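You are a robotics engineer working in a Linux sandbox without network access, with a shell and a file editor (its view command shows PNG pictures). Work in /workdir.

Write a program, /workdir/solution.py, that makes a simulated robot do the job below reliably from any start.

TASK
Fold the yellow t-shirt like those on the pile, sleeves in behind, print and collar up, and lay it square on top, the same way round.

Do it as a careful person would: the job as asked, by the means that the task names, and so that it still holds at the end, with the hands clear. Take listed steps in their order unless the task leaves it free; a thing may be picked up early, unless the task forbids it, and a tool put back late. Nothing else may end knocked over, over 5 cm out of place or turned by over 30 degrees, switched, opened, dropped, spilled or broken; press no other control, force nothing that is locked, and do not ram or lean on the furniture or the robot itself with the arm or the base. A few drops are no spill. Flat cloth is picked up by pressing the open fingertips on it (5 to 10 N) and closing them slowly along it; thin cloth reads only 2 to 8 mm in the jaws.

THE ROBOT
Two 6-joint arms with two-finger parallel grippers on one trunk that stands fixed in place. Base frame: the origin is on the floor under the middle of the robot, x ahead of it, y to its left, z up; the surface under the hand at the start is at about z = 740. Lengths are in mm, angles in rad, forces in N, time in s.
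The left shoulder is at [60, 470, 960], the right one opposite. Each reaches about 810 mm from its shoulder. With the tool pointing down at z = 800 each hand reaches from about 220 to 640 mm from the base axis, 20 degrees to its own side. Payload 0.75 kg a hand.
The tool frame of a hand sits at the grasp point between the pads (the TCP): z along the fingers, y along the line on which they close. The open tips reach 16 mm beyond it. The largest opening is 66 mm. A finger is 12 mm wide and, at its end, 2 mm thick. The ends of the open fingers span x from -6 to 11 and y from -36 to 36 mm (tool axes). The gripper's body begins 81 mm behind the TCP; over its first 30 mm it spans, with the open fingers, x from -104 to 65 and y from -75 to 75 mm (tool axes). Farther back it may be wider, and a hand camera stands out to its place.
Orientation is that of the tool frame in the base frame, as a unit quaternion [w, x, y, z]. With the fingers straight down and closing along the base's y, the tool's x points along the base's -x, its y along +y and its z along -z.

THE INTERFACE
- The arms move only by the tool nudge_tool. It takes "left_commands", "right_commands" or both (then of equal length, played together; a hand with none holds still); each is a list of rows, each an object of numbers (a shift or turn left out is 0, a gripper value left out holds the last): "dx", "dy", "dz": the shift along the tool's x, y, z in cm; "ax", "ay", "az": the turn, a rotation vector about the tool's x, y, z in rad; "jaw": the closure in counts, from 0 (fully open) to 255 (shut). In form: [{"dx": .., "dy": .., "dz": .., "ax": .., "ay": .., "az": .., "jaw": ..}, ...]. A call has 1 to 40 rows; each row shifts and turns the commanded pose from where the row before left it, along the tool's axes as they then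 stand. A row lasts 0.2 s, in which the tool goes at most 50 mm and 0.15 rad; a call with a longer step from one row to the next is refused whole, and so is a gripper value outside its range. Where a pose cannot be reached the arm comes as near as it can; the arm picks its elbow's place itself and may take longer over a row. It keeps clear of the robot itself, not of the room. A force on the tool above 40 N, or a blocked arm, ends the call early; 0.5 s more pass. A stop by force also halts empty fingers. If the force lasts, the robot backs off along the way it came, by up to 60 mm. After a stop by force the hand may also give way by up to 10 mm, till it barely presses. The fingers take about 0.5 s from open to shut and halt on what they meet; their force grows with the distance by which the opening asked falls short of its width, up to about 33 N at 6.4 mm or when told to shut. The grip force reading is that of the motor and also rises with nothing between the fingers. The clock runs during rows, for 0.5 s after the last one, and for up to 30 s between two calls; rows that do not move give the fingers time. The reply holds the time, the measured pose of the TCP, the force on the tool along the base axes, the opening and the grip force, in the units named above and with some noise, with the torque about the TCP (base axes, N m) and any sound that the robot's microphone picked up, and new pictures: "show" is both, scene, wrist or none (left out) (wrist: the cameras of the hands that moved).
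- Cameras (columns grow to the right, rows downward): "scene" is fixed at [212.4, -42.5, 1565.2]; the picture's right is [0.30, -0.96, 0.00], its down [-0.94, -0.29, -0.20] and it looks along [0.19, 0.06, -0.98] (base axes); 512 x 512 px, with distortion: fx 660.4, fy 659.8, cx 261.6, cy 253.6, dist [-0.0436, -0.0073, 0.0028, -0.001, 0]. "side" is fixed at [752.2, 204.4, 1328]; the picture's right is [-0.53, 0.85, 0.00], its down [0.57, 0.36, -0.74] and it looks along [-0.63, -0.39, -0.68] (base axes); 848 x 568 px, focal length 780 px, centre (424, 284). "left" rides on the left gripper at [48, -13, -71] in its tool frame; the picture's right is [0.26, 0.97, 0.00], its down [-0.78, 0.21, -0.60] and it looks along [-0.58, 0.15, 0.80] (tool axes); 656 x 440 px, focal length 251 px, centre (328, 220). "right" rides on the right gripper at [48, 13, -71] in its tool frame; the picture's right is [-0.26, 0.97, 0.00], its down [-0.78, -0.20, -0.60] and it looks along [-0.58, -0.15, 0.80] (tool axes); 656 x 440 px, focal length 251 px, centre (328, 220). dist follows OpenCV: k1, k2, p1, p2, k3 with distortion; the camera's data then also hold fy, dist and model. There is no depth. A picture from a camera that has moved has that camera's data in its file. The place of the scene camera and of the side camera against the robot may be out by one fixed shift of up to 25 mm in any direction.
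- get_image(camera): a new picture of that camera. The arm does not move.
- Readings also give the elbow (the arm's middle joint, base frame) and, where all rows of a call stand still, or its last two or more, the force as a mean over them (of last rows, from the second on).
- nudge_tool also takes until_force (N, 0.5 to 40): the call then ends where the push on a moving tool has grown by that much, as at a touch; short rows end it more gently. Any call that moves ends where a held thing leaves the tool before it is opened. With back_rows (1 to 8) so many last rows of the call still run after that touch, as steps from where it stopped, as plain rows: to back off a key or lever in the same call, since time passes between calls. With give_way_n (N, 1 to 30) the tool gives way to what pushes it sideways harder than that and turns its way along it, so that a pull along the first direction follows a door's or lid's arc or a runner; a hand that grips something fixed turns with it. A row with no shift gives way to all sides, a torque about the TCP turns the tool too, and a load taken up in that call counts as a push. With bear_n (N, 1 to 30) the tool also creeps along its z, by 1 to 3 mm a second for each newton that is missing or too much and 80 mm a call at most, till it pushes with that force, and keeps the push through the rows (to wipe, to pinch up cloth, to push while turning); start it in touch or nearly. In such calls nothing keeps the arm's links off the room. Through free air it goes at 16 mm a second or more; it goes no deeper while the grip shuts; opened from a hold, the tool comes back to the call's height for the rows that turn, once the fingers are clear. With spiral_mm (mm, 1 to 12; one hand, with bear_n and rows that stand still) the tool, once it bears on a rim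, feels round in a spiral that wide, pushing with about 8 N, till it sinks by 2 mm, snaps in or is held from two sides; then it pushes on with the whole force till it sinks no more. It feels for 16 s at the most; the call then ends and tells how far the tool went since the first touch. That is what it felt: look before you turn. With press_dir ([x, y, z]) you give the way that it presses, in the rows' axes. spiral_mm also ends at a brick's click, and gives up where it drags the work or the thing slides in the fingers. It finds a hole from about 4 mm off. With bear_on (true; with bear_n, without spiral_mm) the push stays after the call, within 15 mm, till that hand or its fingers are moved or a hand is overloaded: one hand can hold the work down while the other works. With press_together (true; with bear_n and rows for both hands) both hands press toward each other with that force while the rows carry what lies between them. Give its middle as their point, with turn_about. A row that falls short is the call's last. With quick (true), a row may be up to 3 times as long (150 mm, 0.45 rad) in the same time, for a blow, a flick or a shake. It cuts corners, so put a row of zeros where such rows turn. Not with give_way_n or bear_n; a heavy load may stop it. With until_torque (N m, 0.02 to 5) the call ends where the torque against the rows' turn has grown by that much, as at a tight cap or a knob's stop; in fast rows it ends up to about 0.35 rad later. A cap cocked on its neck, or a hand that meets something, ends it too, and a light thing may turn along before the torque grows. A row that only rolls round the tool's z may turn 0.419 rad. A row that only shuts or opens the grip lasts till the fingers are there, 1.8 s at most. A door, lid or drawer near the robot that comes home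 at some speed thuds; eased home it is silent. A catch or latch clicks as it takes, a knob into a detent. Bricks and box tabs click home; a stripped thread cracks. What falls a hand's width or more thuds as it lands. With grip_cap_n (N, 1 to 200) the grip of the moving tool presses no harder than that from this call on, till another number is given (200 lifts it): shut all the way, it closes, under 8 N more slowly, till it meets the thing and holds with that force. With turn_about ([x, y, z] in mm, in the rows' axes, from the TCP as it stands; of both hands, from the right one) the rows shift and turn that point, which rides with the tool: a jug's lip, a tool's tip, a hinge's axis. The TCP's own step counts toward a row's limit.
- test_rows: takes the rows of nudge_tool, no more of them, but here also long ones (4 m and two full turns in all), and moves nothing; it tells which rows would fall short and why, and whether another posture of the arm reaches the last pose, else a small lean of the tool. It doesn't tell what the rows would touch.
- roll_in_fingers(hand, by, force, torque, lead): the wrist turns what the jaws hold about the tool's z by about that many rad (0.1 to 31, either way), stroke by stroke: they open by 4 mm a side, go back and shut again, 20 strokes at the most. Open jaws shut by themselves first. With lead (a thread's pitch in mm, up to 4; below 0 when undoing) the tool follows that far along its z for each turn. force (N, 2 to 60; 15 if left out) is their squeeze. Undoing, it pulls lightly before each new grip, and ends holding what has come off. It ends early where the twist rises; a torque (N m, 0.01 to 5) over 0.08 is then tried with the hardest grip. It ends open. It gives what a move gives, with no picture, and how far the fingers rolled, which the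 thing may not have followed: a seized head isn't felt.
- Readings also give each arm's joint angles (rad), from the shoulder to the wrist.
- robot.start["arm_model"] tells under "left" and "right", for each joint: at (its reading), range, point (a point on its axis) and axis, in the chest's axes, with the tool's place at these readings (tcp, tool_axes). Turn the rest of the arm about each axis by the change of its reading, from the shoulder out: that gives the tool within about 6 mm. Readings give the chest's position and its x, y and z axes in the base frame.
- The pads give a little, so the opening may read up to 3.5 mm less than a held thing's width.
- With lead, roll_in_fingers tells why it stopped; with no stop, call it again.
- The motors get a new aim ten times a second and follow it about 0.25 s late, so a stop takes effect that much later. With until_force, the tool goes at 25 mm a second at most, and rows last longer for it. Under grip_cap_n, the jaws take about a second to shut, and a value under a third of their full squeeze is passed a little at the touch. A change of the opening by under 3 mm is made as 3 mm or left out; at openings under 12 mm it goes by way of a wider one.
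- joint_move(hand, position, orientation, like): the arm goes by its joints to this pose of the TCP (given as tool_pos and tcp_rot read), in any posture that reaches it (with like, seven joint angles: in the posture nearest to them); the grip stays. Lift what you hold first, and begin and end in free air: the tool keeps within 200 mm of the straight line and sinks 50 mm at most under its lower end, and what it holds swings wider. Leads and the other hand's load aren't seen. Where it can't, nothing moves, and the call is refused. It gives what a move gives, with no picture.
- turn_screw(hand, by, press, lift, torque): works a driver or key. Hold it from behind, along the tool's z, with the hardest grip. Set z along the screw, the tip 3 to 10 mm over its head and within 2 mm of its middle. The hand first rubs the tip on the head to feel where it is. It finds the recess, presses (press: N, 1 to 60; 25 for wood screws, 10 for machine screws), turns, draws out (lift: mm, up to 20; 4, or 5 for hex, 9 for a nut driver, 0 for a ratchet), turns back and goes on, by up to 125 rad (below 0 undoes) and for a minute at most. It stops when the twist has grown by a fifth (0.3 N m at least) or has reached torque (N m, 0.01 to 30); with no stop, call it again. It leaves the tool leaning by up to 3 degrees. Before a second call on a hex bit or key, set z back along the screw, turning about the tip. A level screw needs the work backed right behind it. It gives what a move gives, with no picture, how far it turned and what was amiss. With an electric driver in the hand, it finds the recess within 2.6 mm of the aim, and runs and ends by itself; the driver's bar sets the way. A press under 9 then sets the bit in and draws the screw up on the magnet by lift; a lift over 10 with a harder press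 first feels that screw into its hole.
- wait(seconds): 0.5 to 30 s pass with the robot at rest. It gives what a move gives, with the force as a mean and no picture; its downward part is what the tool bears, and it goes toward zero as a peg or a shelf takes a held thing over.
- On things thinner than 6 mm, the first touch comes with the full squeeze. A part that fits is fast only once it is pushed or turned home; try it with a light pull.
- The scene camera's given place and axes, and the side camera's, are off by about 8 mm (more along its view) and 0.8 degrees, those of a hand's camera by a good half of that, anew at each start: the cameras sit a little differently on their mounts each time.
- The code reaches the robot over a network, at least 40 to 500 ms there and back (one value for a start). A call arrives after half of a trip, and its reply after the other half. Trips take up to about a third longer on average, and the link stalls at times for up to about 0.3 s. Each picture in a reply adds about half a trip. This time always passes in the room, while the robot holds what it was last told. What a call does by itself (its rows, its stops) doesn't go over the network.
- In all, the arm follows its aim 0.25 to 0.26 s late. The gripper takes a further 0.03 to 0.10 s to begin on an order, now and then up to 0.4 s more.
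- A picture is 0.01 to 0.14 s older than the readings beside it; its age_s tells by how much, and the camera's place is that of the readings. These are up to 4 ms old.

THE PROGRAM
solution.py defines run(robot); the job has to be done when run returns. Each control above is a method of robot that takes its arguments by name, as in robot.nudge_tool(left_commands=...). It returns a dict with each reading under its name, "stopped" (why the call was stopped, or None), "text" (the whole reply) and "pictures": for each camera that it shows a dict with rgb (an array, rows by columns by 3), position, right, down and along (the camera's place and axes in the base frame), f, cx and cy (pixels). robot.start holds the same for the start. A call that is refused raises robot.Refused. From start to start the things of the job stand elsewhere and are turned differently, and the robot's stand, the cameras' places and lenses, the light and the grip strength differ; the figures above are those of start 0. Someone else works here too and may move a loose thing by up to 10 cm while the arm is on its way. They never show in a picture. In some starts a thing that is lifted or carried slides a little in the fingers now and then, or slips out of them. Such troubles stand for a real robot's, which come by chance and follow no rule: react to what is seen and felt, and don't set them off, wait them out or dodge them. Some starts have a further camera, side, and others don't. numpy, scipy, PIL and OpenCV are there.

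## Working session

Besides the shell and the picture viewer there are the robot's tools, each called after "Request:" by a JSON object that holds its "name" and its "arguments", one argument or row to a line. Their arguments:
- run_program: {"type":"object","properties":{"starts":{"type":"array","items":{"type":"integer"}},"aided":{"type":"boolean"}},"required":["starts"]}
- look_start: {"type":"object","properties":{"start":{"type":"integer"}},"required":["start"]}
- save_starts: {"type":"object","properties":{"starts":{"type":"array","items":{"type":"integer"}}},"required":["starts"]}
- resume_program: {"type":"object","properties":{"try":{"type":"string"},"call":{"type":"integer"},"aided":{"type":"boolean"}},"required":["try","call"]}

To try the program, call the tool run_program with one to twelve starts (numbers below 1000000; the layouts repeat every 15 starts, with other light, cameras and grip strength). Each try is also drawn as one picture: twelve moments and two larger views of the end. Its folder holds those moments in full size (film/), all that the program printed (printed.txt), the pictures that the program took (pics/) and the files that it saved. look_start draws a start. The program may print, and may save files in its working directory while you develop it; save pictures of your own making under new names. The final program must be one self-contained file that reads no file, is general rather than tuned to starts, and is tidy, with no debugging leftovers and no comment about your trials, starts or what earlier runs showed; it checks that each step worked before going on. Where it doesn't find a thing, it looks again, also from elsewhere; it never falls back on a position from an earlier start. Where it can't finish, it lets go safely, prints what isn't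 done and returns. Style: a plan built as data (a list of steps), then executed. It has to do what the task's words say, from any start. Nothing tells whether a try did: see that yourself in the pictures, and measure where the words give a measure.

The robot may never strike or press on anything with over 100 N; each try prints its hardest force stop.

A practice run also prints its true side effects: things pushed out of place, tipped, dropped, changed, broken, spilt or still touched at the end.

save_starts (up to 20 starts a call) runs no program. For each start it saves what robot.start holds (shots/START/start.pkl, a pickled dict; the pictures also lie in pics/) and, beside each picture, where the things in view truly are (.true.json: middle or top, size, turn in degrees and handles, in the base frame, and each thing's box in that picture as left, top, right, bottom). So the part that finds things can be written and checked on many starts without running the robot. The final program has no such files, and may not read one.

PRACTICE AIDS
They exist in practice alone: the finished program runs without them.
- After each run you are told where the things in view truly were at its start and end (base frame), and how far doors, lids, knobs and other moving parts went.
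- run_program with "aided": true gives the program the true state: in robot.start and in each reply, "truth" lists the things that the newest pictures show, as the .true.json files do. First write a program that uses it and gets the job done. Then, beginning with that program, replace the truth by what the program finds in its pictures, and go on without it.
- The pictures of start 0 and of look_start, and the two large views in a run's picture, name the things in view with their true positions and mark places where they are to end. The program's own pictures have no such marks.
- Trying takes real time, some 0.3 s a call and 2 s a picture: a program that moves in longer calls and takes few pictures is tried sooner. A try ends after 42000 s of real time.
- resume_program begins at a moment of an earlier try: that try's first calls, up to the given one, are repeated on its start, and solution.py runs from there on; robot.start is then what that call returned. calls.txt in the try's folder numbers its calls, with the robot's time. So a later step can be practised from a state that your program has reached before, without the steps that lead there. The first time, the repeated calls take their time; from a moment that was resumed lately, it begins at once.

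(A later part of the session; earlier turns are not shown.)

View /workdir/tmp/m.png

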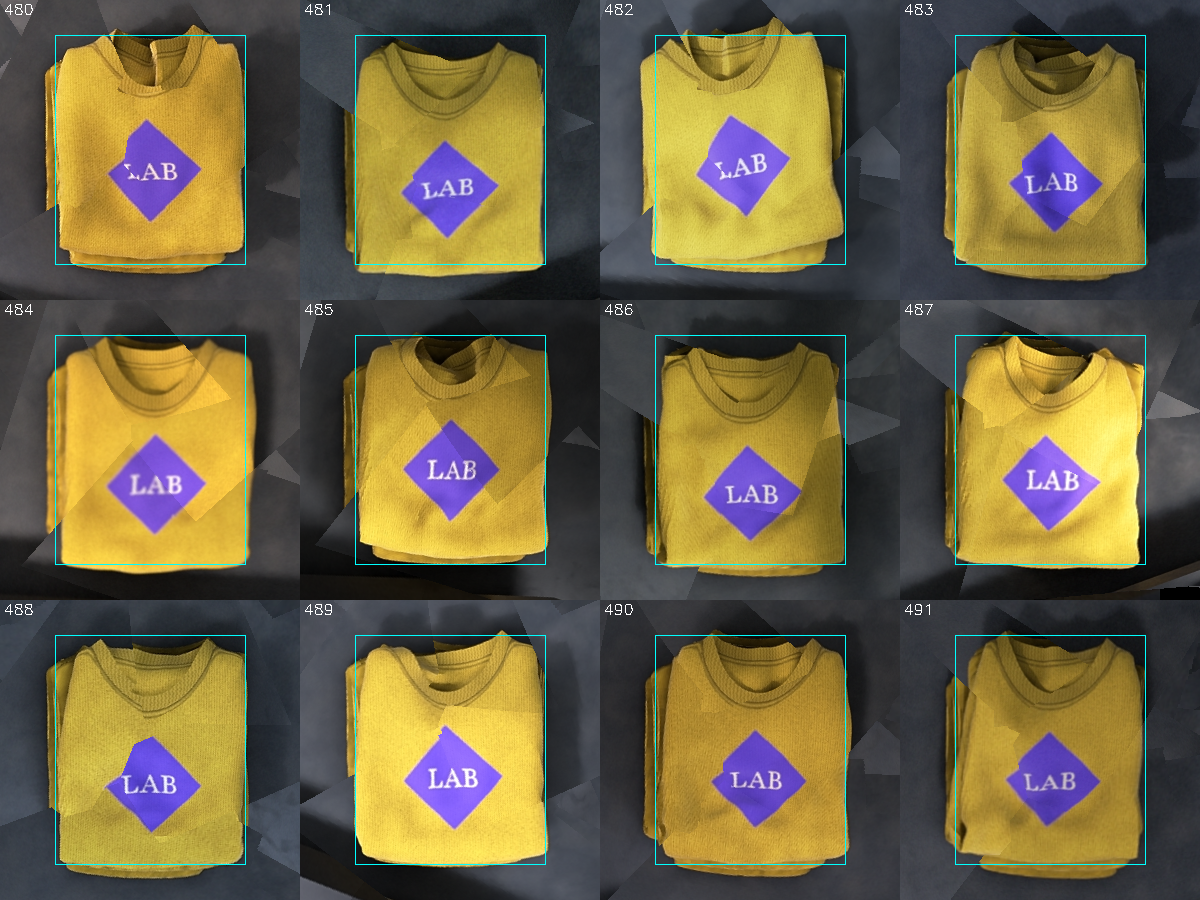

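```bash
cd /workdir && ls runs/043_start482/film runs/043_start482/pics | tail -30; cat dev/sheet.py; python3 -c "
import cv2; print(cv2.imread('runs/043_start482/film.png').shape)"
```

```text
286_right.json
286_right.png
299_right.json
299_right.png
301_right.json
301_right.png
303_right.json
303_right.png
305_right.json
305_right.png
307_right.json
307_right.png
310_right.json
310_right.png
312_right.json
312_right.png
350_right.json
350_right.png
352_right.json
352_right.png
355_right.json
355_right.png
357_right.json
357_right.png
359_right.json
359_right.png
361_right.json
361_right.png
363_right.json
363_right.png
"""sheet.py run 'tag:crop,...' starts -> rows=tags, cols=starts"""
import sys,glob,cv2,numpy as np
def get(run,s,tag,w,crop=None):
    f=sorted(glob.glob(f'/workdir/runs/{run}_start{s}/s*_{tag}.jpg'))
    im=cv2.imread(f[-1]) if f else None
    if im is None: return None
    if crop: H,W=im.shape[:2]; im=im[int(crop[1]*H):int(crop[3]*H),int(crop[0]*W):int(crop[2]*W)]
    im=cv2.resize(im,(w,int(w*im.shape[0]/im.shape[1])),interpolation=cv2.INTER_AREA); cv2.putText(im,f'{s}:{tag}',(3,13),0,.45,(255,255,255),1); return im
CROP={'foldA':(.1,.05,.9,.75),'foldB':(.03,.25,.97,.75),'back':(.25,.03,.75,.97),'half':(.24,.22,.76,.78),'turned':(.1,.05,.9,.95),'end':(.08,.08,.92,.92),'end2':(.08,.08,.92,.92),'neat':(.08,.08,.92,.92),'mid':(.08,.08,.92,.92),'brushed':(.08,.08,.92,.92)}
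run,tags,n,w=sys.argv[1],sys.argv[2].split(','),int(sys.argv[3]),int(sys.argv[4]); starts=sys.argv[5:] or sorted((d.split('start')[-1] for d in glob.glob(f'/workdir/runs/{run}_start*')),key=int)
rows=[]
for tag in tags:
    crop=CROP.get(tag)
    if ':' in tag: tag,*crop=tag.split(':'); crop=list(map(float,crop))
    ims=[get(run,s,tag,w,crop) for s in starts]; ok=[i for i in ims if i is not None]; h=max(i.shape[0] for i in ok)
    ims=[np.zeros((h,w,3),np.uint8) if i is None else np.pad(i,((0,h-i.shape[0]),(0,0),(0,0))) for i in ims]
    while len(ims)%n: ims.append(ims[0]*0)
    rows+=[np.hstack(ims[k:k+n]) for k in range(0,len(ims),n)]
cv2.imwrite('/workdir/tmp/m.png',np.vstack(rows))
(1000, 1280, 3)
```

View /workdir/runs/043_start482/film.png

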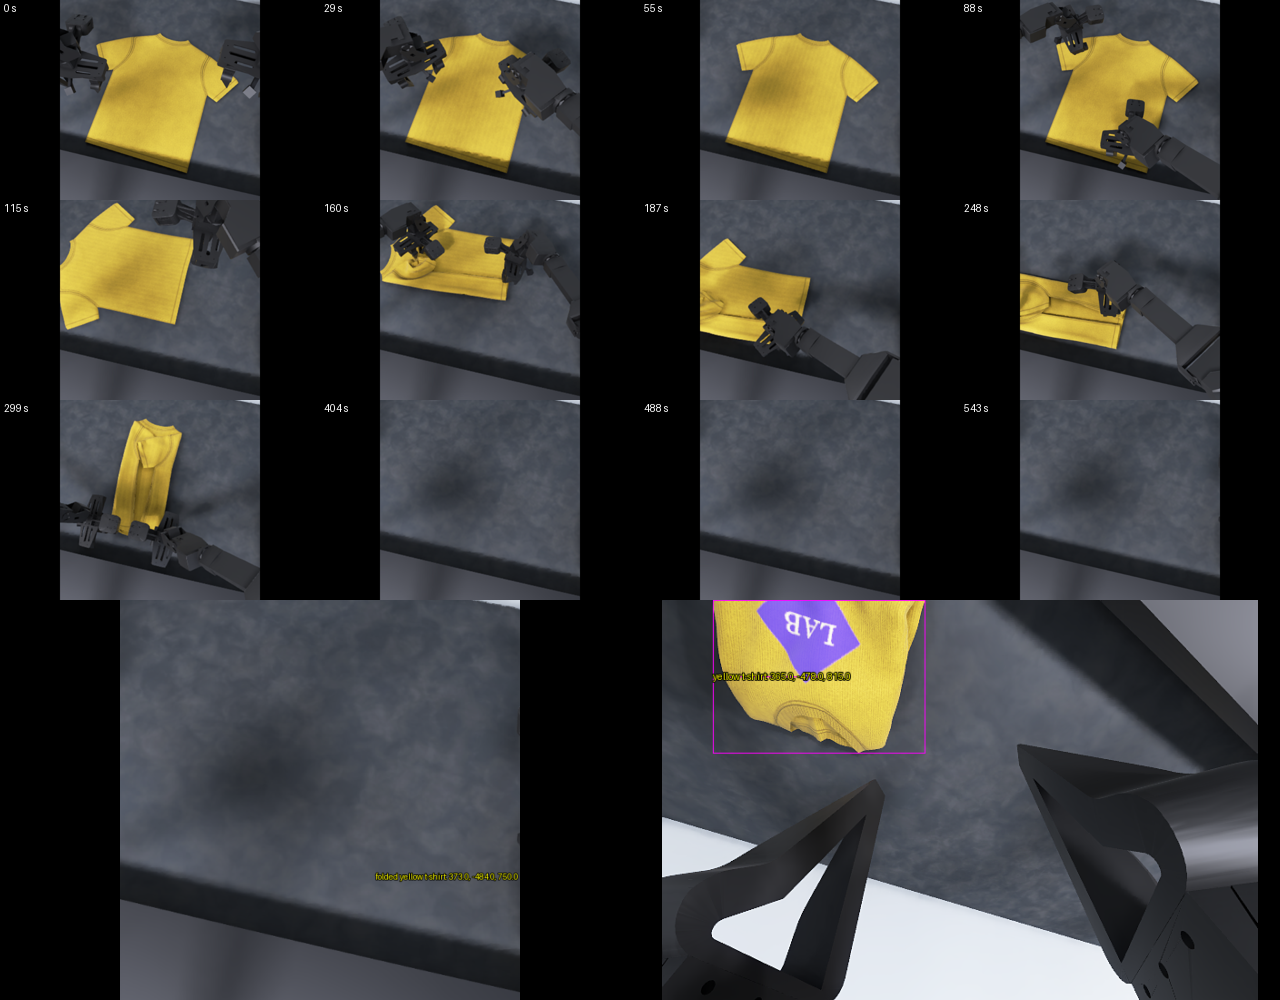

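```bash
cd /workdir && cat > dev/obl.py <<'E'
"""obl.py run [idx,idx]: crops of the last survey's raw pictures"""
import sys,glob,cv2,numpy as np
run=sys.argv[1]; idx=[int(i) for i in (sys.argv[2] if len(sys.argv)>2 else '-3,-2,-1').split(',')]
ims=[]
for d in sorted(glob.glob(f'/workdir/runs/{run}_start*')):
    fs=sorted(glob.glob(d+'/pics/*_right.png'))
    for i in idx:
        im=cv2.imread(fs[i]); b,g,r=cv2.split(im.astype(int)); m=((r-b>.35*r)&(r>60)&(g>.58*r)).astype(np.uint8)
        n,lab,st,_=cv2.connectedComponentsWithStats(m); k=1+st[1:,4].argmax(); x,y,w,h=st[k,:4]; s=max(w,h)//2+12
        p=np.pad(im,((200,200),(200,200),(0,0))); c=p[200+y+h//2-s:200+y+h//2+s,200+x+w//2-s:200+x+w//2+s]
        c=cv2.resize(c,(200,200),interpolation=cv2.INTER_AREA); cv2.putText(c,d[-3:],(3,13),0,.45,(255,255,255),1); ims.append(c)
n=9 if len(idx)==3 else 8
while len(ims)%n: ims.append(ims[0]*0)
cv2.imwrite('/workdir/tmp/m.png',np.vstack([np.hstack(ims[k:k+n]) for k in range(0,len(ims),n)]))
E
python3 dev/obl.py 043 -3,-2,-1
```

```text
(no output)
```

View /workdir/tmp/m.png

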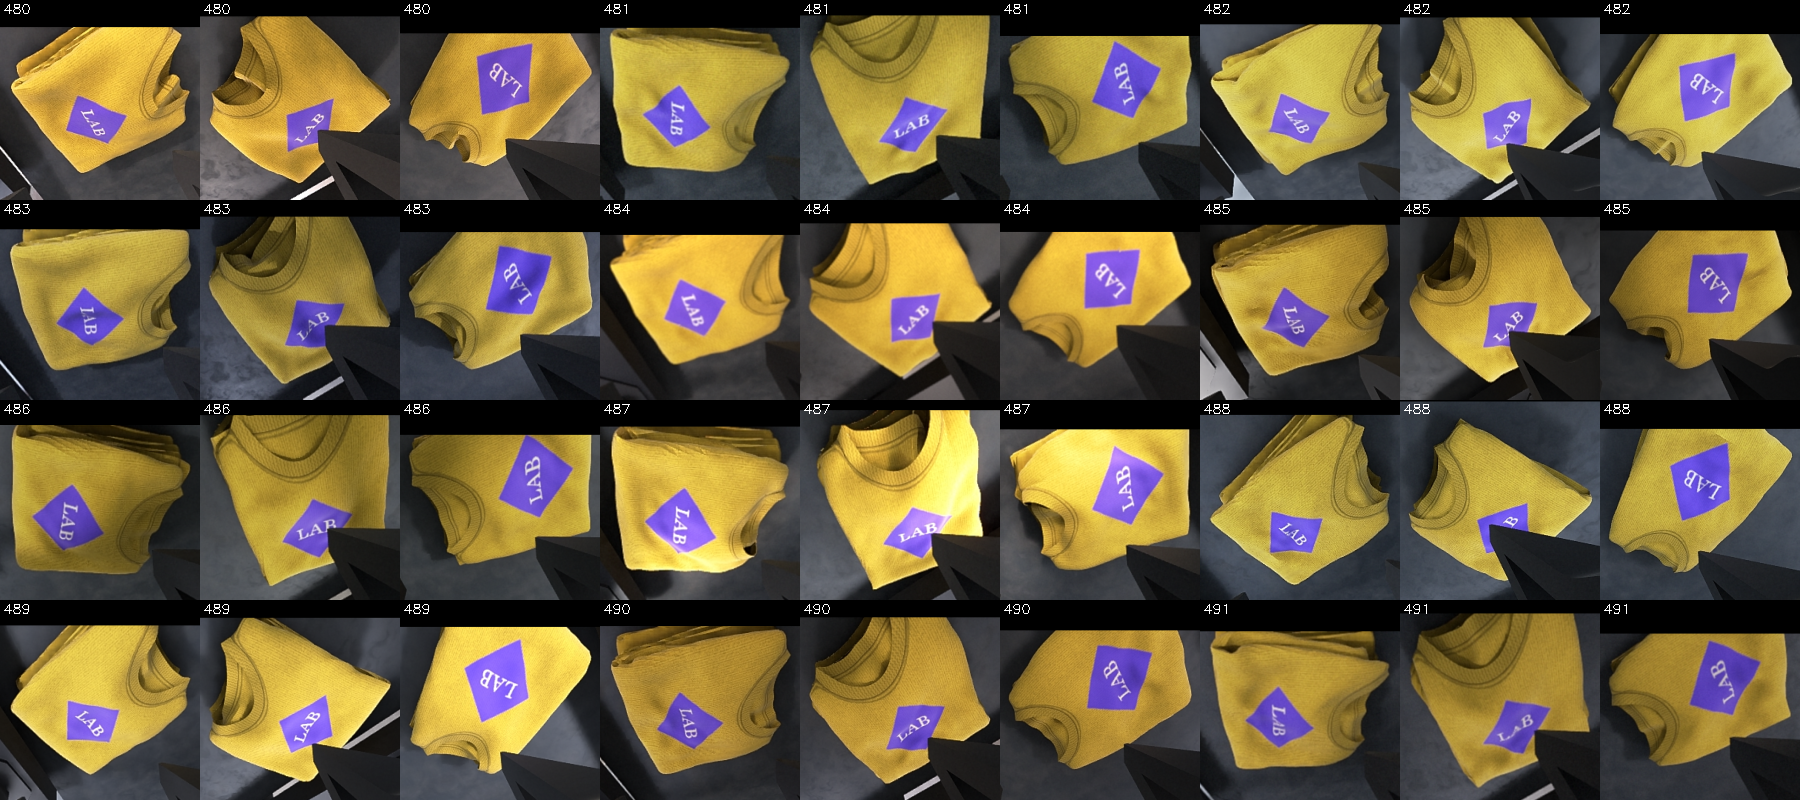

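Request:
{"name": "run_program", "arguments": {
  "starts": [492,493,494,507,508,509,513,515,516,518,519,520]
}}

```text
start 492: the program ran to its end; ended at 531 s after 333 calls; force stops 0; side effects: none; picture: runs/044_start492/film.png
truly, at the start (base frame, mm): yellow t-shirt middle [437.0, 91.0, 742.0], its own corners (two of the hem, then the upper outer ends) [[192.0, -55.0, 742.0], [222.0, 277.0, 742.0], [574.0, 331.0, 743.0], [525.0, -169.0, 742.0]], the middle of its top edge [639.0, 72.0, 742.0], 100% lying open; folded yellow t-shirt middle [352.0, -350.0, 792.0], turned -84.0 degrees; folded yellow t-shirt middle [365.0, -345.0, 771.0], turned -83.0 degrees; folded yellow t-shirt middle [358.0, -342.0, 750.0], turned -86.0 degrees
truly, at the end (base frame, mm): yellow t-shirt middle [347.0, -356.0, 817.0], its own corners (two of the hem, then the upper outer ends) [[429.0, -305.0, 810.0], [422.0, -391.0, 826.0], [369.0, -331.0, 827.0], [377.0, -392.0, 828.0]], the middle of its top edge [446.0, -343.0, 804.0], 26% lying open; folded yellow t-shirt middle [352.0, -350.0, 792.0], turned -84.0 degrees; folded yellow t-shirt middle [365.0, -345.0, 771.0], turned -83.0 degrees; folded yellow t-shirt middle [358.0, -342.0, 750.0], turned -86.0 degrees

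start 493: the program ran to its end; ended at 497 s after 335 calls; force stops 0; side effects: none; picture: runs/044_start493/film.png
truly, at the start (base frame, mm): yellow t-shirt middle [431.0, 71.0, 742.0], its own corners (two of the hem, then the upper outer ends) [[184.0, -71.0, 742.0], [217.0, 260.0, 742.0], [571.0, 311.0, 743.0], [520.0, -191.0, 743.0]], the middle of its top edge [633.0, 51.0, 742.0], 100% lying open; folded yellow t-shirt middle [359.0, -326.0, 792.0], turned -75.0 degrees; folded yellow t-shirt middle [371.0, -323.0, 771.0], turned -74.0 degrees; folded yellow t-shirt middle [364.0, -318.0, 750.0], turned -77.0 degrees
truly, at the end (base frame, mm): yellow t-shirt middle [348.0, -330.0, 816.0], its own corners (two of the hem, then the upper outer ends) [[440.0, -276.0, 809.0], [430.0, -369.0, 820.0], [378.0, -292.0, 821.0], [384.0, -363.0, 822.0]], the middle of its top edge [454.0, -303.0, 812.0], 27% lying open; folded yellow t-shirt middle [359.0, -326.0, 792.0], turned -75.0 degrees; folded yellow t-shirt middle [371.0, -323.0, 771.0], turned -74.0 degrees; folded yellow t-shirt middle [364.0, -318.0, 750.0], turned -77.0 degrees

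start 494: the program ran to its end; ended at 632 s after 339 calls; force stops 0; side effects: none; picture: runs/044_start494/film.png
truly, at the start (base frame, mm): yellow t-shirt middle [462.0, 153.0, 742.0], its own corners (two of the hem, then the upper outer ends) [[276.0, -63.0, 742.0], [198.0, 261.0, 742.0], [515.0, 425.0, 743.0], [632.0, -65.0, 743.0]], the middle of its top edge [659.0, 201.0, 742.0], 100% lying open; folded yellow t-shirt middle [461.0, -300.0, 792.0], turned -97.0 degrees; folded yellow t-shirt middle [471.0, -308.0, 771.0], turned -96.0 degrees; folded yellow t-shirt middle [465.0, -303.0, 750.0], turned -99.0 degrees
truly, at the end (base frame, mm): yellow t-shirt middle [445.0, -302.0, 816.0], its own corners (two of the hem, then the upper outer ends) [[562.0, -278.0, 806.0], [517.0, -365.0, 815.0], [489.0, -268.0, 828.0], [457.0, -355.0, 819.0]], the middle of its top edge [549.0, -336.0, 805.0], 27% lying open; folded yellow t-shirt middle [461.0, -300.0, 792.0], turned -97.0 degrees; folded yellow t-shirt middle [471.0, -308.0, 771.0], turned -96.0 degrees; folded yellow t-shirt middle [465.0, -303.0, 750.0], turned -99.0 degrees

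start 507: the program ran to its end; ended at 535 s after 333 calls; force stops 0; side effects: none; picture: runs/044_start507/film.png
truly, at the start (base frame, mm): yellow t-shirt middle [437.0, 91.0, 742.0], its own corners (two of the hem, then the upper outer ends) [[192.0, -55.0, 742.0], [222.0, 277.0, 742.0], [574.0, 331.0, 743.0], [525.0, -169.0, 742.0]], the middle of its top edge [639.0, 72.0, 742.0], 100% lying open; folded yellow t-shirt middle [352.0, -349.0, 792.0], turned -84.0 degrees; folded yellow t-shirt middle [365.0, -345.0, 771.0], turned -83.0 degrees; folded yellow t-shirt middle [358.0, -342.0, 750.0], turned -86.0 degrees
truly, at the end (base frame, mm): yellow t-shirt middle [331.0, -348.0, 815.0], its own corners (two of the hem, then the upper outer ends) [[418.0, -314.0, 808.0], [428.0, -375.0, 805.0], [352.0, -298.0, 816.0], [356.0, -389.0, 814.0]], the middle of its top edge [445.0, -328.0, 804.0], 28% lying open; folded yellow t-shirt middle [352.0, -349.0, 792.0], turned -84.0 degrees; folded yellow t-shirt middle [365.0, -345.0, 771.0], turned -83.0 degrees; folded yellow t-shirt middle [358.0, -342.0, 750.0], turned -86.0 degrees

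start 508: the program ran to its end; ended at 607 s after 339 calls; force stops 0; side effects: none; picture: runs/044_start508/film.png
truly, at the start (base frame, mm): yellow t-shirt middle [431.0, 71.0, 742.0], its own corners (two of the hem, then the upper outer ends) [[184.0, -71.0, 742.0], [217.0, 260.0, 742.0], [571.0, 311.0, 743.0], [520.0, -191.0, 743.0]], the middle of its top edge [633.0, 51.0, 742.0], 100% lying open; folded yellow t-shirt middle [359.0, -326.0, 792.0], turned -75.0 degrees; folded yellow t-shirt middle [371.0, -323.0, 771.0], turned -74.0 degrees; folded yellow t-shirt middle [364.0, -318.0, 750.0], turned -77.0 degrees
truly, at the end (base frame, mm): yellow t-shirt middle [353.0, -327.0, 816.0], its own corners (two of the hem, then the upper outer ends) [[443.0, -288.0, 814.0], [443.0, -324.0, 807.0], [383.0, -288.0, 834.0], [388.0, -356.0, 816.0]], the middle of its top edge [461.0, -303.0, 813.0], 27% lying open; folded yellow t-shirt middle [359.0, -326.0, 792.0], turned -75.0 degrees; folded yellow t-shirt middle [371.0, -323.0, 771.0], turned -74.0 degrees; folded yellow t-shirt middle [364.0, -318.0, 750.0], turned -77.0 degrees

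start 509: the program ran to its end; ended at 515 s after 332 calls; force stops 0; side effects: none; picture: runs/044_start509/film.png
truly, at the start (base frame, mm): yellow t-shirt middle [462.0, 153.0, 742.0], its own corners (two of the hem, then the upper outer ends) [[276.0, -63.0, 742.0], [198.0, 261.0, 742.0], [515.0, 425.0, 743.0], [632.0, -65.0, 743.0]], the middle of its top edge [659.0, 201.0, 742.0], 100% lying open; folded yellow t-shirt middle [461.0, -300.0, 792.0], turned -97.0 degrees; folded yellow t-shirt middle [471.0, -308.0, 771.0], turned -96.0 degrees; folded yellow t-shirt middle [465.0, -303.0, 750.0], turned -99.0 degrees
truly, at the end (base frame, mm): yellow t-shirt middle [442.0, -305.0, 817.0], its own corners (two of the hem, then the upper outer ends) [[527.0, -270.0, 804.0], [503.0, -343.0, 814.0], [492.0, -273.0, 827.0], [456.0, -367.0, 816.0]], the middle of its top edge [549.0, -337.0, 814.0], 27% lying open; folded yellow t-shirt middle [461.0, -300.0, 792.0], turned -97.0 degrees; folded yellow t-shirt middle [471.0, -308.0, 771.0], turned -96.0 degrees; folded yellow t-shirt middle [465.0, -303.0, 750.0], turned -99.0 degrees

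start 513: the program ran to its end; ended at 475 s after 336 calls; force stops 0; side effects: none; picture: runs/044_start513/film.png
truly, at the start (base frame, mm): yellow t-shirt middle [462.0, 153.0, 742.0], its own corners (two of the hem, then the upper outer ends) [[279.0, -65.0, 742.0], [196.0, 257.0, 742.0], [511.0, 426.0, 743.0], [636.0, -63.0, 743.0]], the middle of its top edge [658.0, 204.0, 742.0], 100% lying open; folded yellow t-shirt middle [412.0, -341.0, 792.0], turned -100.0 degrees; folded yellow t-shirt middle [421.0, -351.0, 771.0], turned -99.0 degrees; folded yellow t-shirt middle [416.0, -345.0, 750.0], turned -101.0 degrees
truly, at the end (base frame, mm): yellow t-shirt middle [395.0, -338.0, 816.0], its own corners (two of the hem, then the upper outer ends) [[504.0, -327.0, 807.0], [490.0, -356.0, 806.0], [395.0, -302.0, 822.0], [408.0, -384.0, 815.0]], the middle of its top edge [494.0, -358.0, 804.0], 26% lying open; folded yellow t-shirt middle [412.0, -341.0, 792.0], turned -100.0 degrees; folded yellow t-shirt middle [421.0, -351.0, 771.0], turned -99.0 degrees; folded yellow t-shirt middle [416.0, -345.0, 750.0], turned -101.0 degrees

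start 515: the program ran to its end; ended at 470 s after 336 calls; force stops 0; side effects: none; picture: runs/044_start515/film.png
truly, at the start (base frame, mm): yellow t-shirt middle [414.0, -38.0, 742.0], its own corners (two of the hem, then the upper outer ends) [[180.0, -201.0, 742.0], [185.0, 132.0, 742.0], [533.0, 212.0, 743.0], [525.0, -292.0, 743.0]], the middle of its top edge [617.0, -42.0, 742.0], 100% lying open; folded yellow t-shirt middle [323.0, -476.0, 792.0], turned -89.0 degrees; folded yellow t-shirt middle [336.0, -476.0, 771.0], turned -88.0 degrees; folded yellow t-shirt middle [328.0, -472.0, 750.0], turned -90.0 degrees
truly, at the end (base frame, mm): yellow t-shirt middle [308.0, -477.0, 816.0], its own corners (two of the hem, then the upper outer ends) [[412.0, -426.0, 808.0], [363.0, -547.0, 804.0], [327.0, -445.0, 823.0], [333.0, -521.0, 821.0]], the middle of its top edge [420.0, -486.0, 804.0], 28% lying open; folded yellow t-shirt middle [323.0, -476.0, 792.0], turned -89.0 degrees; folded yellow t-shirt middle [336.0, -476.0, 771.0], turned -88.0 degrees; folded yellow t-shirt middle [328.0, -472.0, 750.0], turned -90.0 degrees

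start 516: the program ran to its end; ended at 573 s after 370 calls; force stops 0; side effects: none; picture: runs/044_start516/film.png
truly, at the start (base frame, mm): yellow t-shirt middle [427.0, -68.0, 742.0], its own corners (two of the hem, then the upper outer ends) [[196.0, -235.0, 742.0], [195.0, 98.0, 742.0], [542.0, 184.0, 743.0], [542.0, -320.0, 743.0]], the middle of its top edge [630.0, -68.0, 742.0], 100% lying open; folded yellow t-shirt middle [437.0, -528.0, 792.0], turned -115.0 degrees; folded yellow t-shirt middle [443.0, -531.0, 771.0], turned -114.0 degrees; folded yellow t-shirt middle [440.0, -522.0, 750.0], turned -117.0 degrees
truly, at the end (base frame, mm): yellow t-shirt middle [427.0, -524.0, 816.0], its own corners (two of the hem, then the upper outer ends) [[525.0, -522.0, 804.0], [497.0, -595.0, 809.0], [471.0, -515.0, 838.0], [425.0, -575.0, 812.0]], the middle of its top edge [527.0, -582.0, 804.0], 28% lying open; folded yellow t-shirt middle [436.0, -528.0, 792.0], turned -115.0 degrees; folded yellow t-shirt middle [443.0, -531.0, 771.0], turned -114.0 degrees; folded yellow t-shirt middle [440.0, -522.0, 750.0], turned -117.0 degrees
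Broke off the step 'fold the far side and sleeve in': the cloth slipped out of the fingers.

start 518: the program ran to its end; ended at 462 s after 336 calls; force stops 0; side effects: none; picture: runs/044_start518/film.png
truly, at the start (base frame, mm): yellow t-shirt middle [439.0, 106.0, 742.0], its own corners (two of the hem, then the upper outer ends) [[205.0, -57.0, 742.0], [211.0, 276.0, 742.0], [559.0, 356.0, 743.0], [549.0, -149.0, 743.0]], the middle of its top edge [642.0, 102.0, 742.0], 100% lying open; folded yellow t-shirt middle [465.0, -332.0, 792.0], turned -69.0 degrees; folded yellow t-shirt middle [476.0, -333.0, 771.0], turned -68.0 degrees; folded yellow t-shirt middle [469.0, -328.0, 750.0], turned -70.0 degrees
truly, at the end (base frame, mm): yellow t-shirt middle [457.0, -346.0, 816.0], its own corners (two of the hem, then the upper outer ends) [[537.0, -227.0, 803.0], [529.0, -363.0, 804.0], [485.0, -299.0, 831.0], [490.0, -380.0, 821.0]], the middle of its top edge [557.0, -326.0, 810.0], 29% lying open; folded yellow t-shirt middle [465.0, -333.0, 792.0], turned -69.0 degrees; folded yellow t-shirt middle [476.0, -333.0, 771.0], turned -68.0 degrees; folded yellow t-shirt middle [469.0, -328.0, 750.0], turned -70.0 degrees

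start 519: the program ran to its end; ended at 666 s after 387 calls; force stops 0; side effects: none; picture: runs/044_start519/film.png
truly, at the start (base frame, mm): yellow t-shirt middle [429.0, 23.0, 742.0], its own corners (two of the hem, then the upper outer ends) [[181.0, -117.0, 742.0], [217.0, 214.0, 742.0], [569.0, 261.0, 742.0], [515.0, -240.0, 743.0]], the middle of its top edge [631.0, 1.0, 742.0], 100% lying open; folded yellow t-shirt middle [339.0, -400.0, 792.0], turned -69.0 degrees; folded yellow t-shirt middle [350.0, -401.0, 771.0], turned -68.0 degrees; folded yellow t-shirt middle [342.0, -396.0, 750.0], turned -70.0 degrees
truly, at the end (base frame, mm): yellow t-shirt middle [342.0, -404.0, 814.0], its own corners (two of the hem, then the upper outer ends) [[400.0, -292.0, 807.0], [435.0, -483.0, 772.0], [359.0, -370.0, 813.0], [386.0, -423.0, 810.0]], the middle of its top edge [445.0, -390.0, 804.0], 30% lying open; folded yellow t-shirt middle [339.0, -400.0, 792.0], turned -69.0 degrees; folded yellow t-shirt middle [350.0, -401.0, 771.0], turned -68.0 degrees; folded yellow t-shirt middle [342.0, -396.0, 750.0], turned -70.0 degrees
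Gave up: the step's check keeps failing. Not done: leave it neat, with no crease in the print.

start 520: the program ran to its end; ended at 600 s after 333 calls; force stops 0; side effects: none; picture: runs/044_start520/film.png
truly, at the start (base frame, mm): yellow t-shirt middle [447.0, 139.0, 742.0], its own corners (two of the hem, then the upper outer ends) [[228.0, -43.0, 742.0], [204.0, 289.0, 742.0], [544.0, 399.0, 743.0], [580.0, -104.0, 743.0]], the middle of its top edge [649.0, 154.0, 742.0], 100% lying open; folded yellow t-shirt middle [399.0, -294.0, 792.0], turned -95.0 degrees; folded yellow t-shirt middle [409.0, -300.0, 771.0], turned -94.0 degrees; folded yellow t-shirt middle [403.0, -296.0, 750.0], turned -96.0 degrees
truly, at the end (base frame, mm): yellow t-shirt middle [393.0, -303.0, 817.0], its own corners (two of the hem, then the upper outer ends) [[492.0, -260.0, 804.0], [460.0, -364.0, 814.0], [444.0, -288.0, 827.0], [418.0, -352.0, 819.0]], the middle of its top edge [493.0, -330.0, 815.0], 26% lying open; folded yellow t-shirt middle [399.0, -294.0, 792.0], turned -95.0 degrees; folded yellow t-shirt middle [409.0, -300.0, 771.0], turned -94.0 degrees; folded yellow t-shirt middle [403.0, -296.0, 750.0], turned -96.0 degrees
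```

```bash
cd /workdir && OMP_NUM_THREADS=1 timeout 570 python3 dev/judge.py 044; cp tmp/m.png tmp/m2.png; python3 dev/obl.py 044 -3,-2,-1
```

```text
492 pile 224x180 shirt u [  4 234] v [-100   88] size 230x188 30:-99..84 110:-97..87 190:-85..80 print 1.00 off [26.6 -5.1] turn 1
493 pile 222x179 shirt u [  0 221] v [-95  93] size 221x188 30:-95..91 110:-93..92 190:-85..86 print 1.01 off [ 8.5 -6. ] turn 0
494 pile 221x181 shirt u [-12 221] v [-106   98] size 233x204 30:-93..96 110:-105..87 190:-93..71 print 0.99 off [ 8.8 -8.1] turn -7
507 pile 223x180 shirt u [ -9 216] v [-99 101] size 225x200 30:-95..100 110:-90..100 190:-87..91 print 1.00 off [-0.2  2.6] turn 2
508 pile 222x179 shirt u [  5 226] v [-94  94] size 221x188 30:-92..92 110:-89..93 190:-93..85 print 0.98 off [12.9 -4.9] turn -0
509 pile 221x181 shirt u [-16 215] v [-106   88] size 231x194 30:-99..87 110:-106..85 190:-92..69 print 0.94 off [  8.5 -14.9] turn -3
513 pile 223x181 shirt u [ -1 217] v [-98  93] size 218x191 30:-96..91 110:-94..89 190:-87..79 print 1.03 off [  3.4 -10.9] turn 1
515 pile 220x179 shirt u [-10 223] v [-105  103] size 233x208 30:-91..102 110:-99..90 190:-104..79 print 0.94 off [10.8 -3.2] turn -6
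516 pile 223x180 shirt u [ -1 223] v [-100   93] size 224x193 30:-93..92 110:-97..86 190:-99..80 print 0.94 off [14.9 -8.4] turn -5
518 pile 221x179 shirt u [ -5 224] v [-113   89] size 229x202 30:-101..88 110:-109..88 190:-100..81 print 1.00 off [ 11.8 -11. ] turn -3
519 pile 222x179 shirt u [  2 231] v [-124  103] size 229x227 30:-86..96 110:-115..94 190:-89..93 print 0.79 off [20.5 -4.3] turn 4
520 pile 222x179 shirt u [ -1 220] v [-105   90] size 221x195 30:-100..89 110:-101..82 190:-103..70 print 1.01 off [ 12.3 -11. ] turn -4
```

View /workdir/tmp/m2.png

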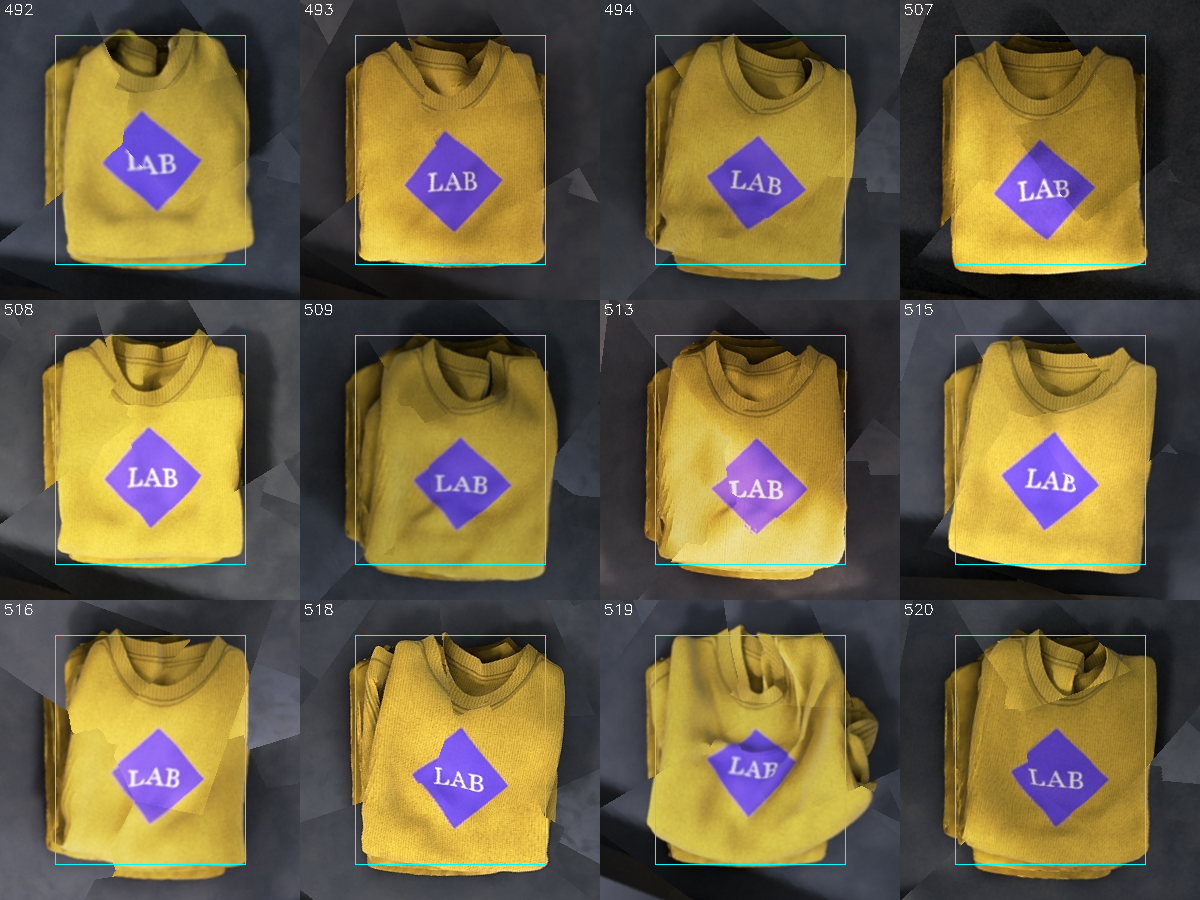

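```bash
cd /workdir && ls runs/044_start519/pics | grep png | tr '\n' ' ' | sed 's/.png//g'; echo; grep -n "" runs/044_start519/calls.txt | sed -n '228,262p' | cut -c1-150; ls runs/044_start519/film
```

```text
000_left 000_right 000_scene 000_side 002_left 003_right 004_scene 005_side 007_left 008_right 011_left 012_right 015_left 016_right 017_scene 018_side 020_left 021_right 024_left 025_right 028_left 029_right 031_left 032_right 035_left 036_right 040_right 043_right 045_right 048_right 050_right 053_right 055_right 058_left 059_right 060_scene 061_side 063_left 064_right 067_left 068_right 071_right 072_left 073_scene 092_left 093_right 094_scene 095_side 097_left 098_right 100_left 101_right 104_left 105_right 106_scene 121_left 122_right 123_scene 124_side 126_left 127_right 129_left 130_right 133_right 134_left 135_scene 150_left 151_right 152_scene 153_side 155_left 156_right 158_left 159_right 162_left 163_right 164_scene 181_left 182_right 183_scene 184_side 186_left 187_right 189_left 190_right 193_right 194_left 195_scene 211_left 212_right 213_scene 214_side 216_left 217_right 219_left 220_right 222_left 223_right 224_scene 242_left 243_right 244_scene 245_side 247_left 248_right 250_left 251_right 254_right 257_right 259_right 261_right 263_right 266_right 268_right 271_right 272_scene 290_right 303_right 305_right 307_right 309_right 311_right 314_right 316_right 355_right 357_right 359_right 361_right 363_right 366_right 368_right 382_right 385_right 387_right 389_right 391_right 393_right 395_right 410_right 412_right 414_right 416_right 418_right 421_right 423_right 
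228:228 346.6 s nudge_tool
229:229 346.9 s get_image
230:230 351.9 s nudge_tool
231:231 352.3 s get_image
232:232 354.4 s nudge_tool
233:233 354.7 s get_image
234:234 363.5 s nudge_tool
235:235 363.8 s get_image
236:236 368.2 s nudge_tool
237:237 368.5 s get_image
238:238 371.1 s nudge_tool
239:239 376.9 s nudge_tool
240:240 377.3 s get_image
241:241 377.7 s get_image
242:242 379.6 s nudge_tool
243:243 381.2 s nudge_tool
244:244 382.8 s nudge_tool
245:245 384.5 s nudge_tool
246:246 385.7 s nudge_tool
247:247 387.1 s nudge_tool
248:248 388.5 s nudge_tool
249:249 391.5 s nudge_tool
250:250 393.4 s nudge_tool
251:251 395.0 s nudge_tool
252:252 397.0 s nudge_tool
253:253 399.0 s nudge_tool
254:254 401.4 s nudge_tool
255:255 404.6 s nudge_tool
256:256 407.5 s nudge_tool
257:257 408.5 s nudge_tool
258:258 408.8 s get_image
259:259 410.2 s nudge_tool
260:260 411.2 s nudge_tool
261:261 413.0 s nudge_tool
262:262 414.8 s nudge_tool
00_0s.png
01_31s.png
02_78s.png
03_105s.png
04_148s.png
05_196s.png
06_254s.png
07_326s.png
08_420s.png
09_494s.png
10_583s.png
11_666s.png
```

View /workdir/runs/044_start519/film.png

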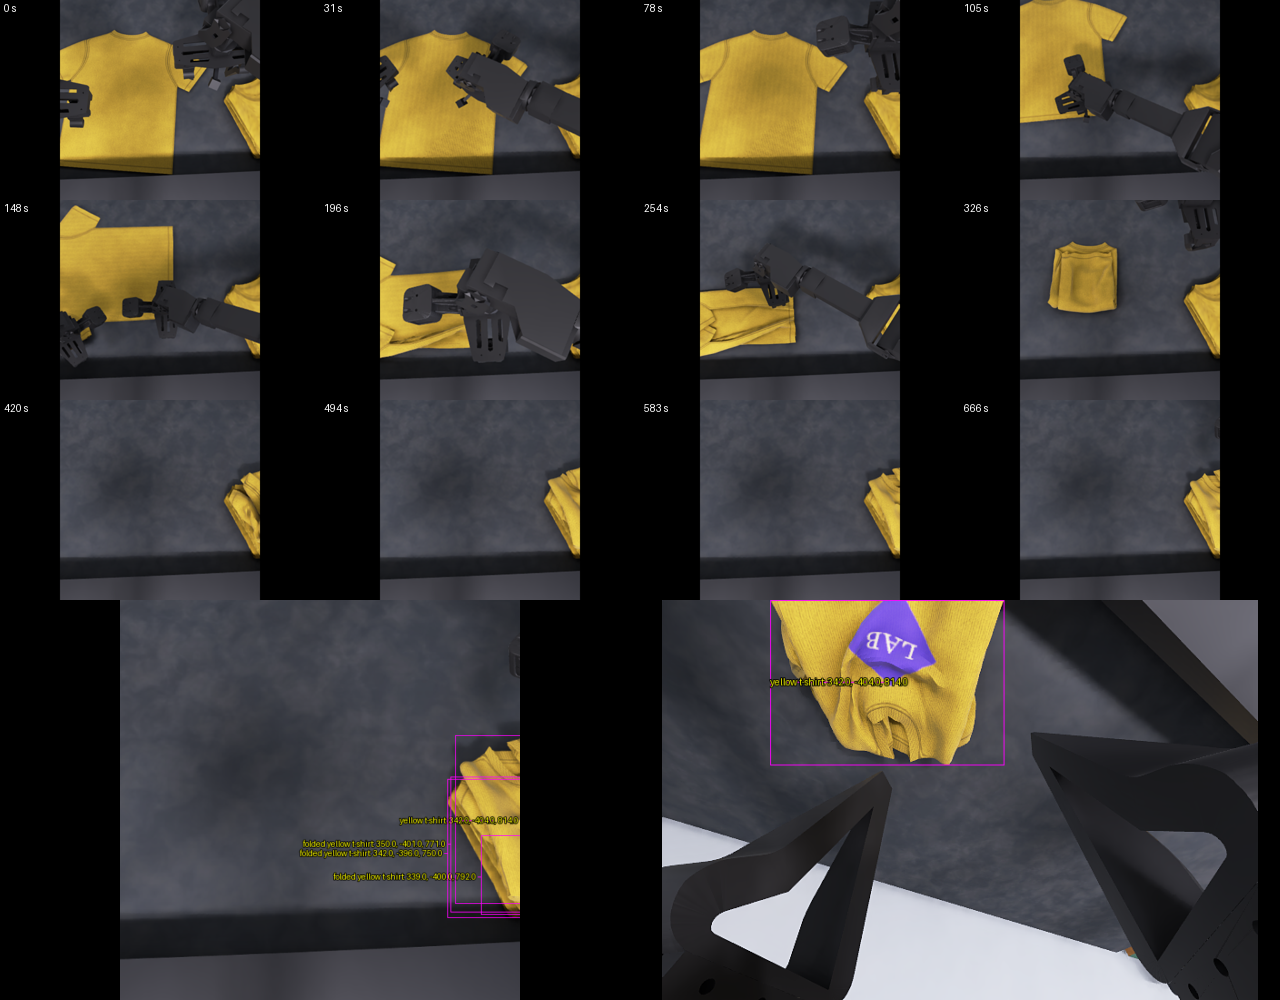

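```bash
cd /workdir && cat > dev/hang.py <<'E'
import sys,glob,cv2,numpy as np
ims=[]
for a in sys.argv[1:]:
    d=glob.glob(f'/workdir/runs/*_start{a}')[-1]; fs=sorted(f for f in glob.glob(d+'/pics/*.png'))
    j=max(i for i,f in enumerate(fs) if f.endswith('scene.png')); im=cv2.imread(fs[j+1]); im=cv2.resize(im,(394,264),interpolation=cv2.INTER_AREA)
    cv2.putText(im,a,(3,13),0,.45,(255,255,255),1); ims.append(im)
n=4
while len(ims)%n: ims.append(ims[0]*0)
cv2.imwrite('/workdir/tmp/m.png',np.vstack([np.hstack(ims[k:k+n]) for k in range(0,len(ims),n)]))
E
python3 dev/hang.py 519 468 509 492 493 507 508 481 486 484 518 520
```

```text
(no output)
```

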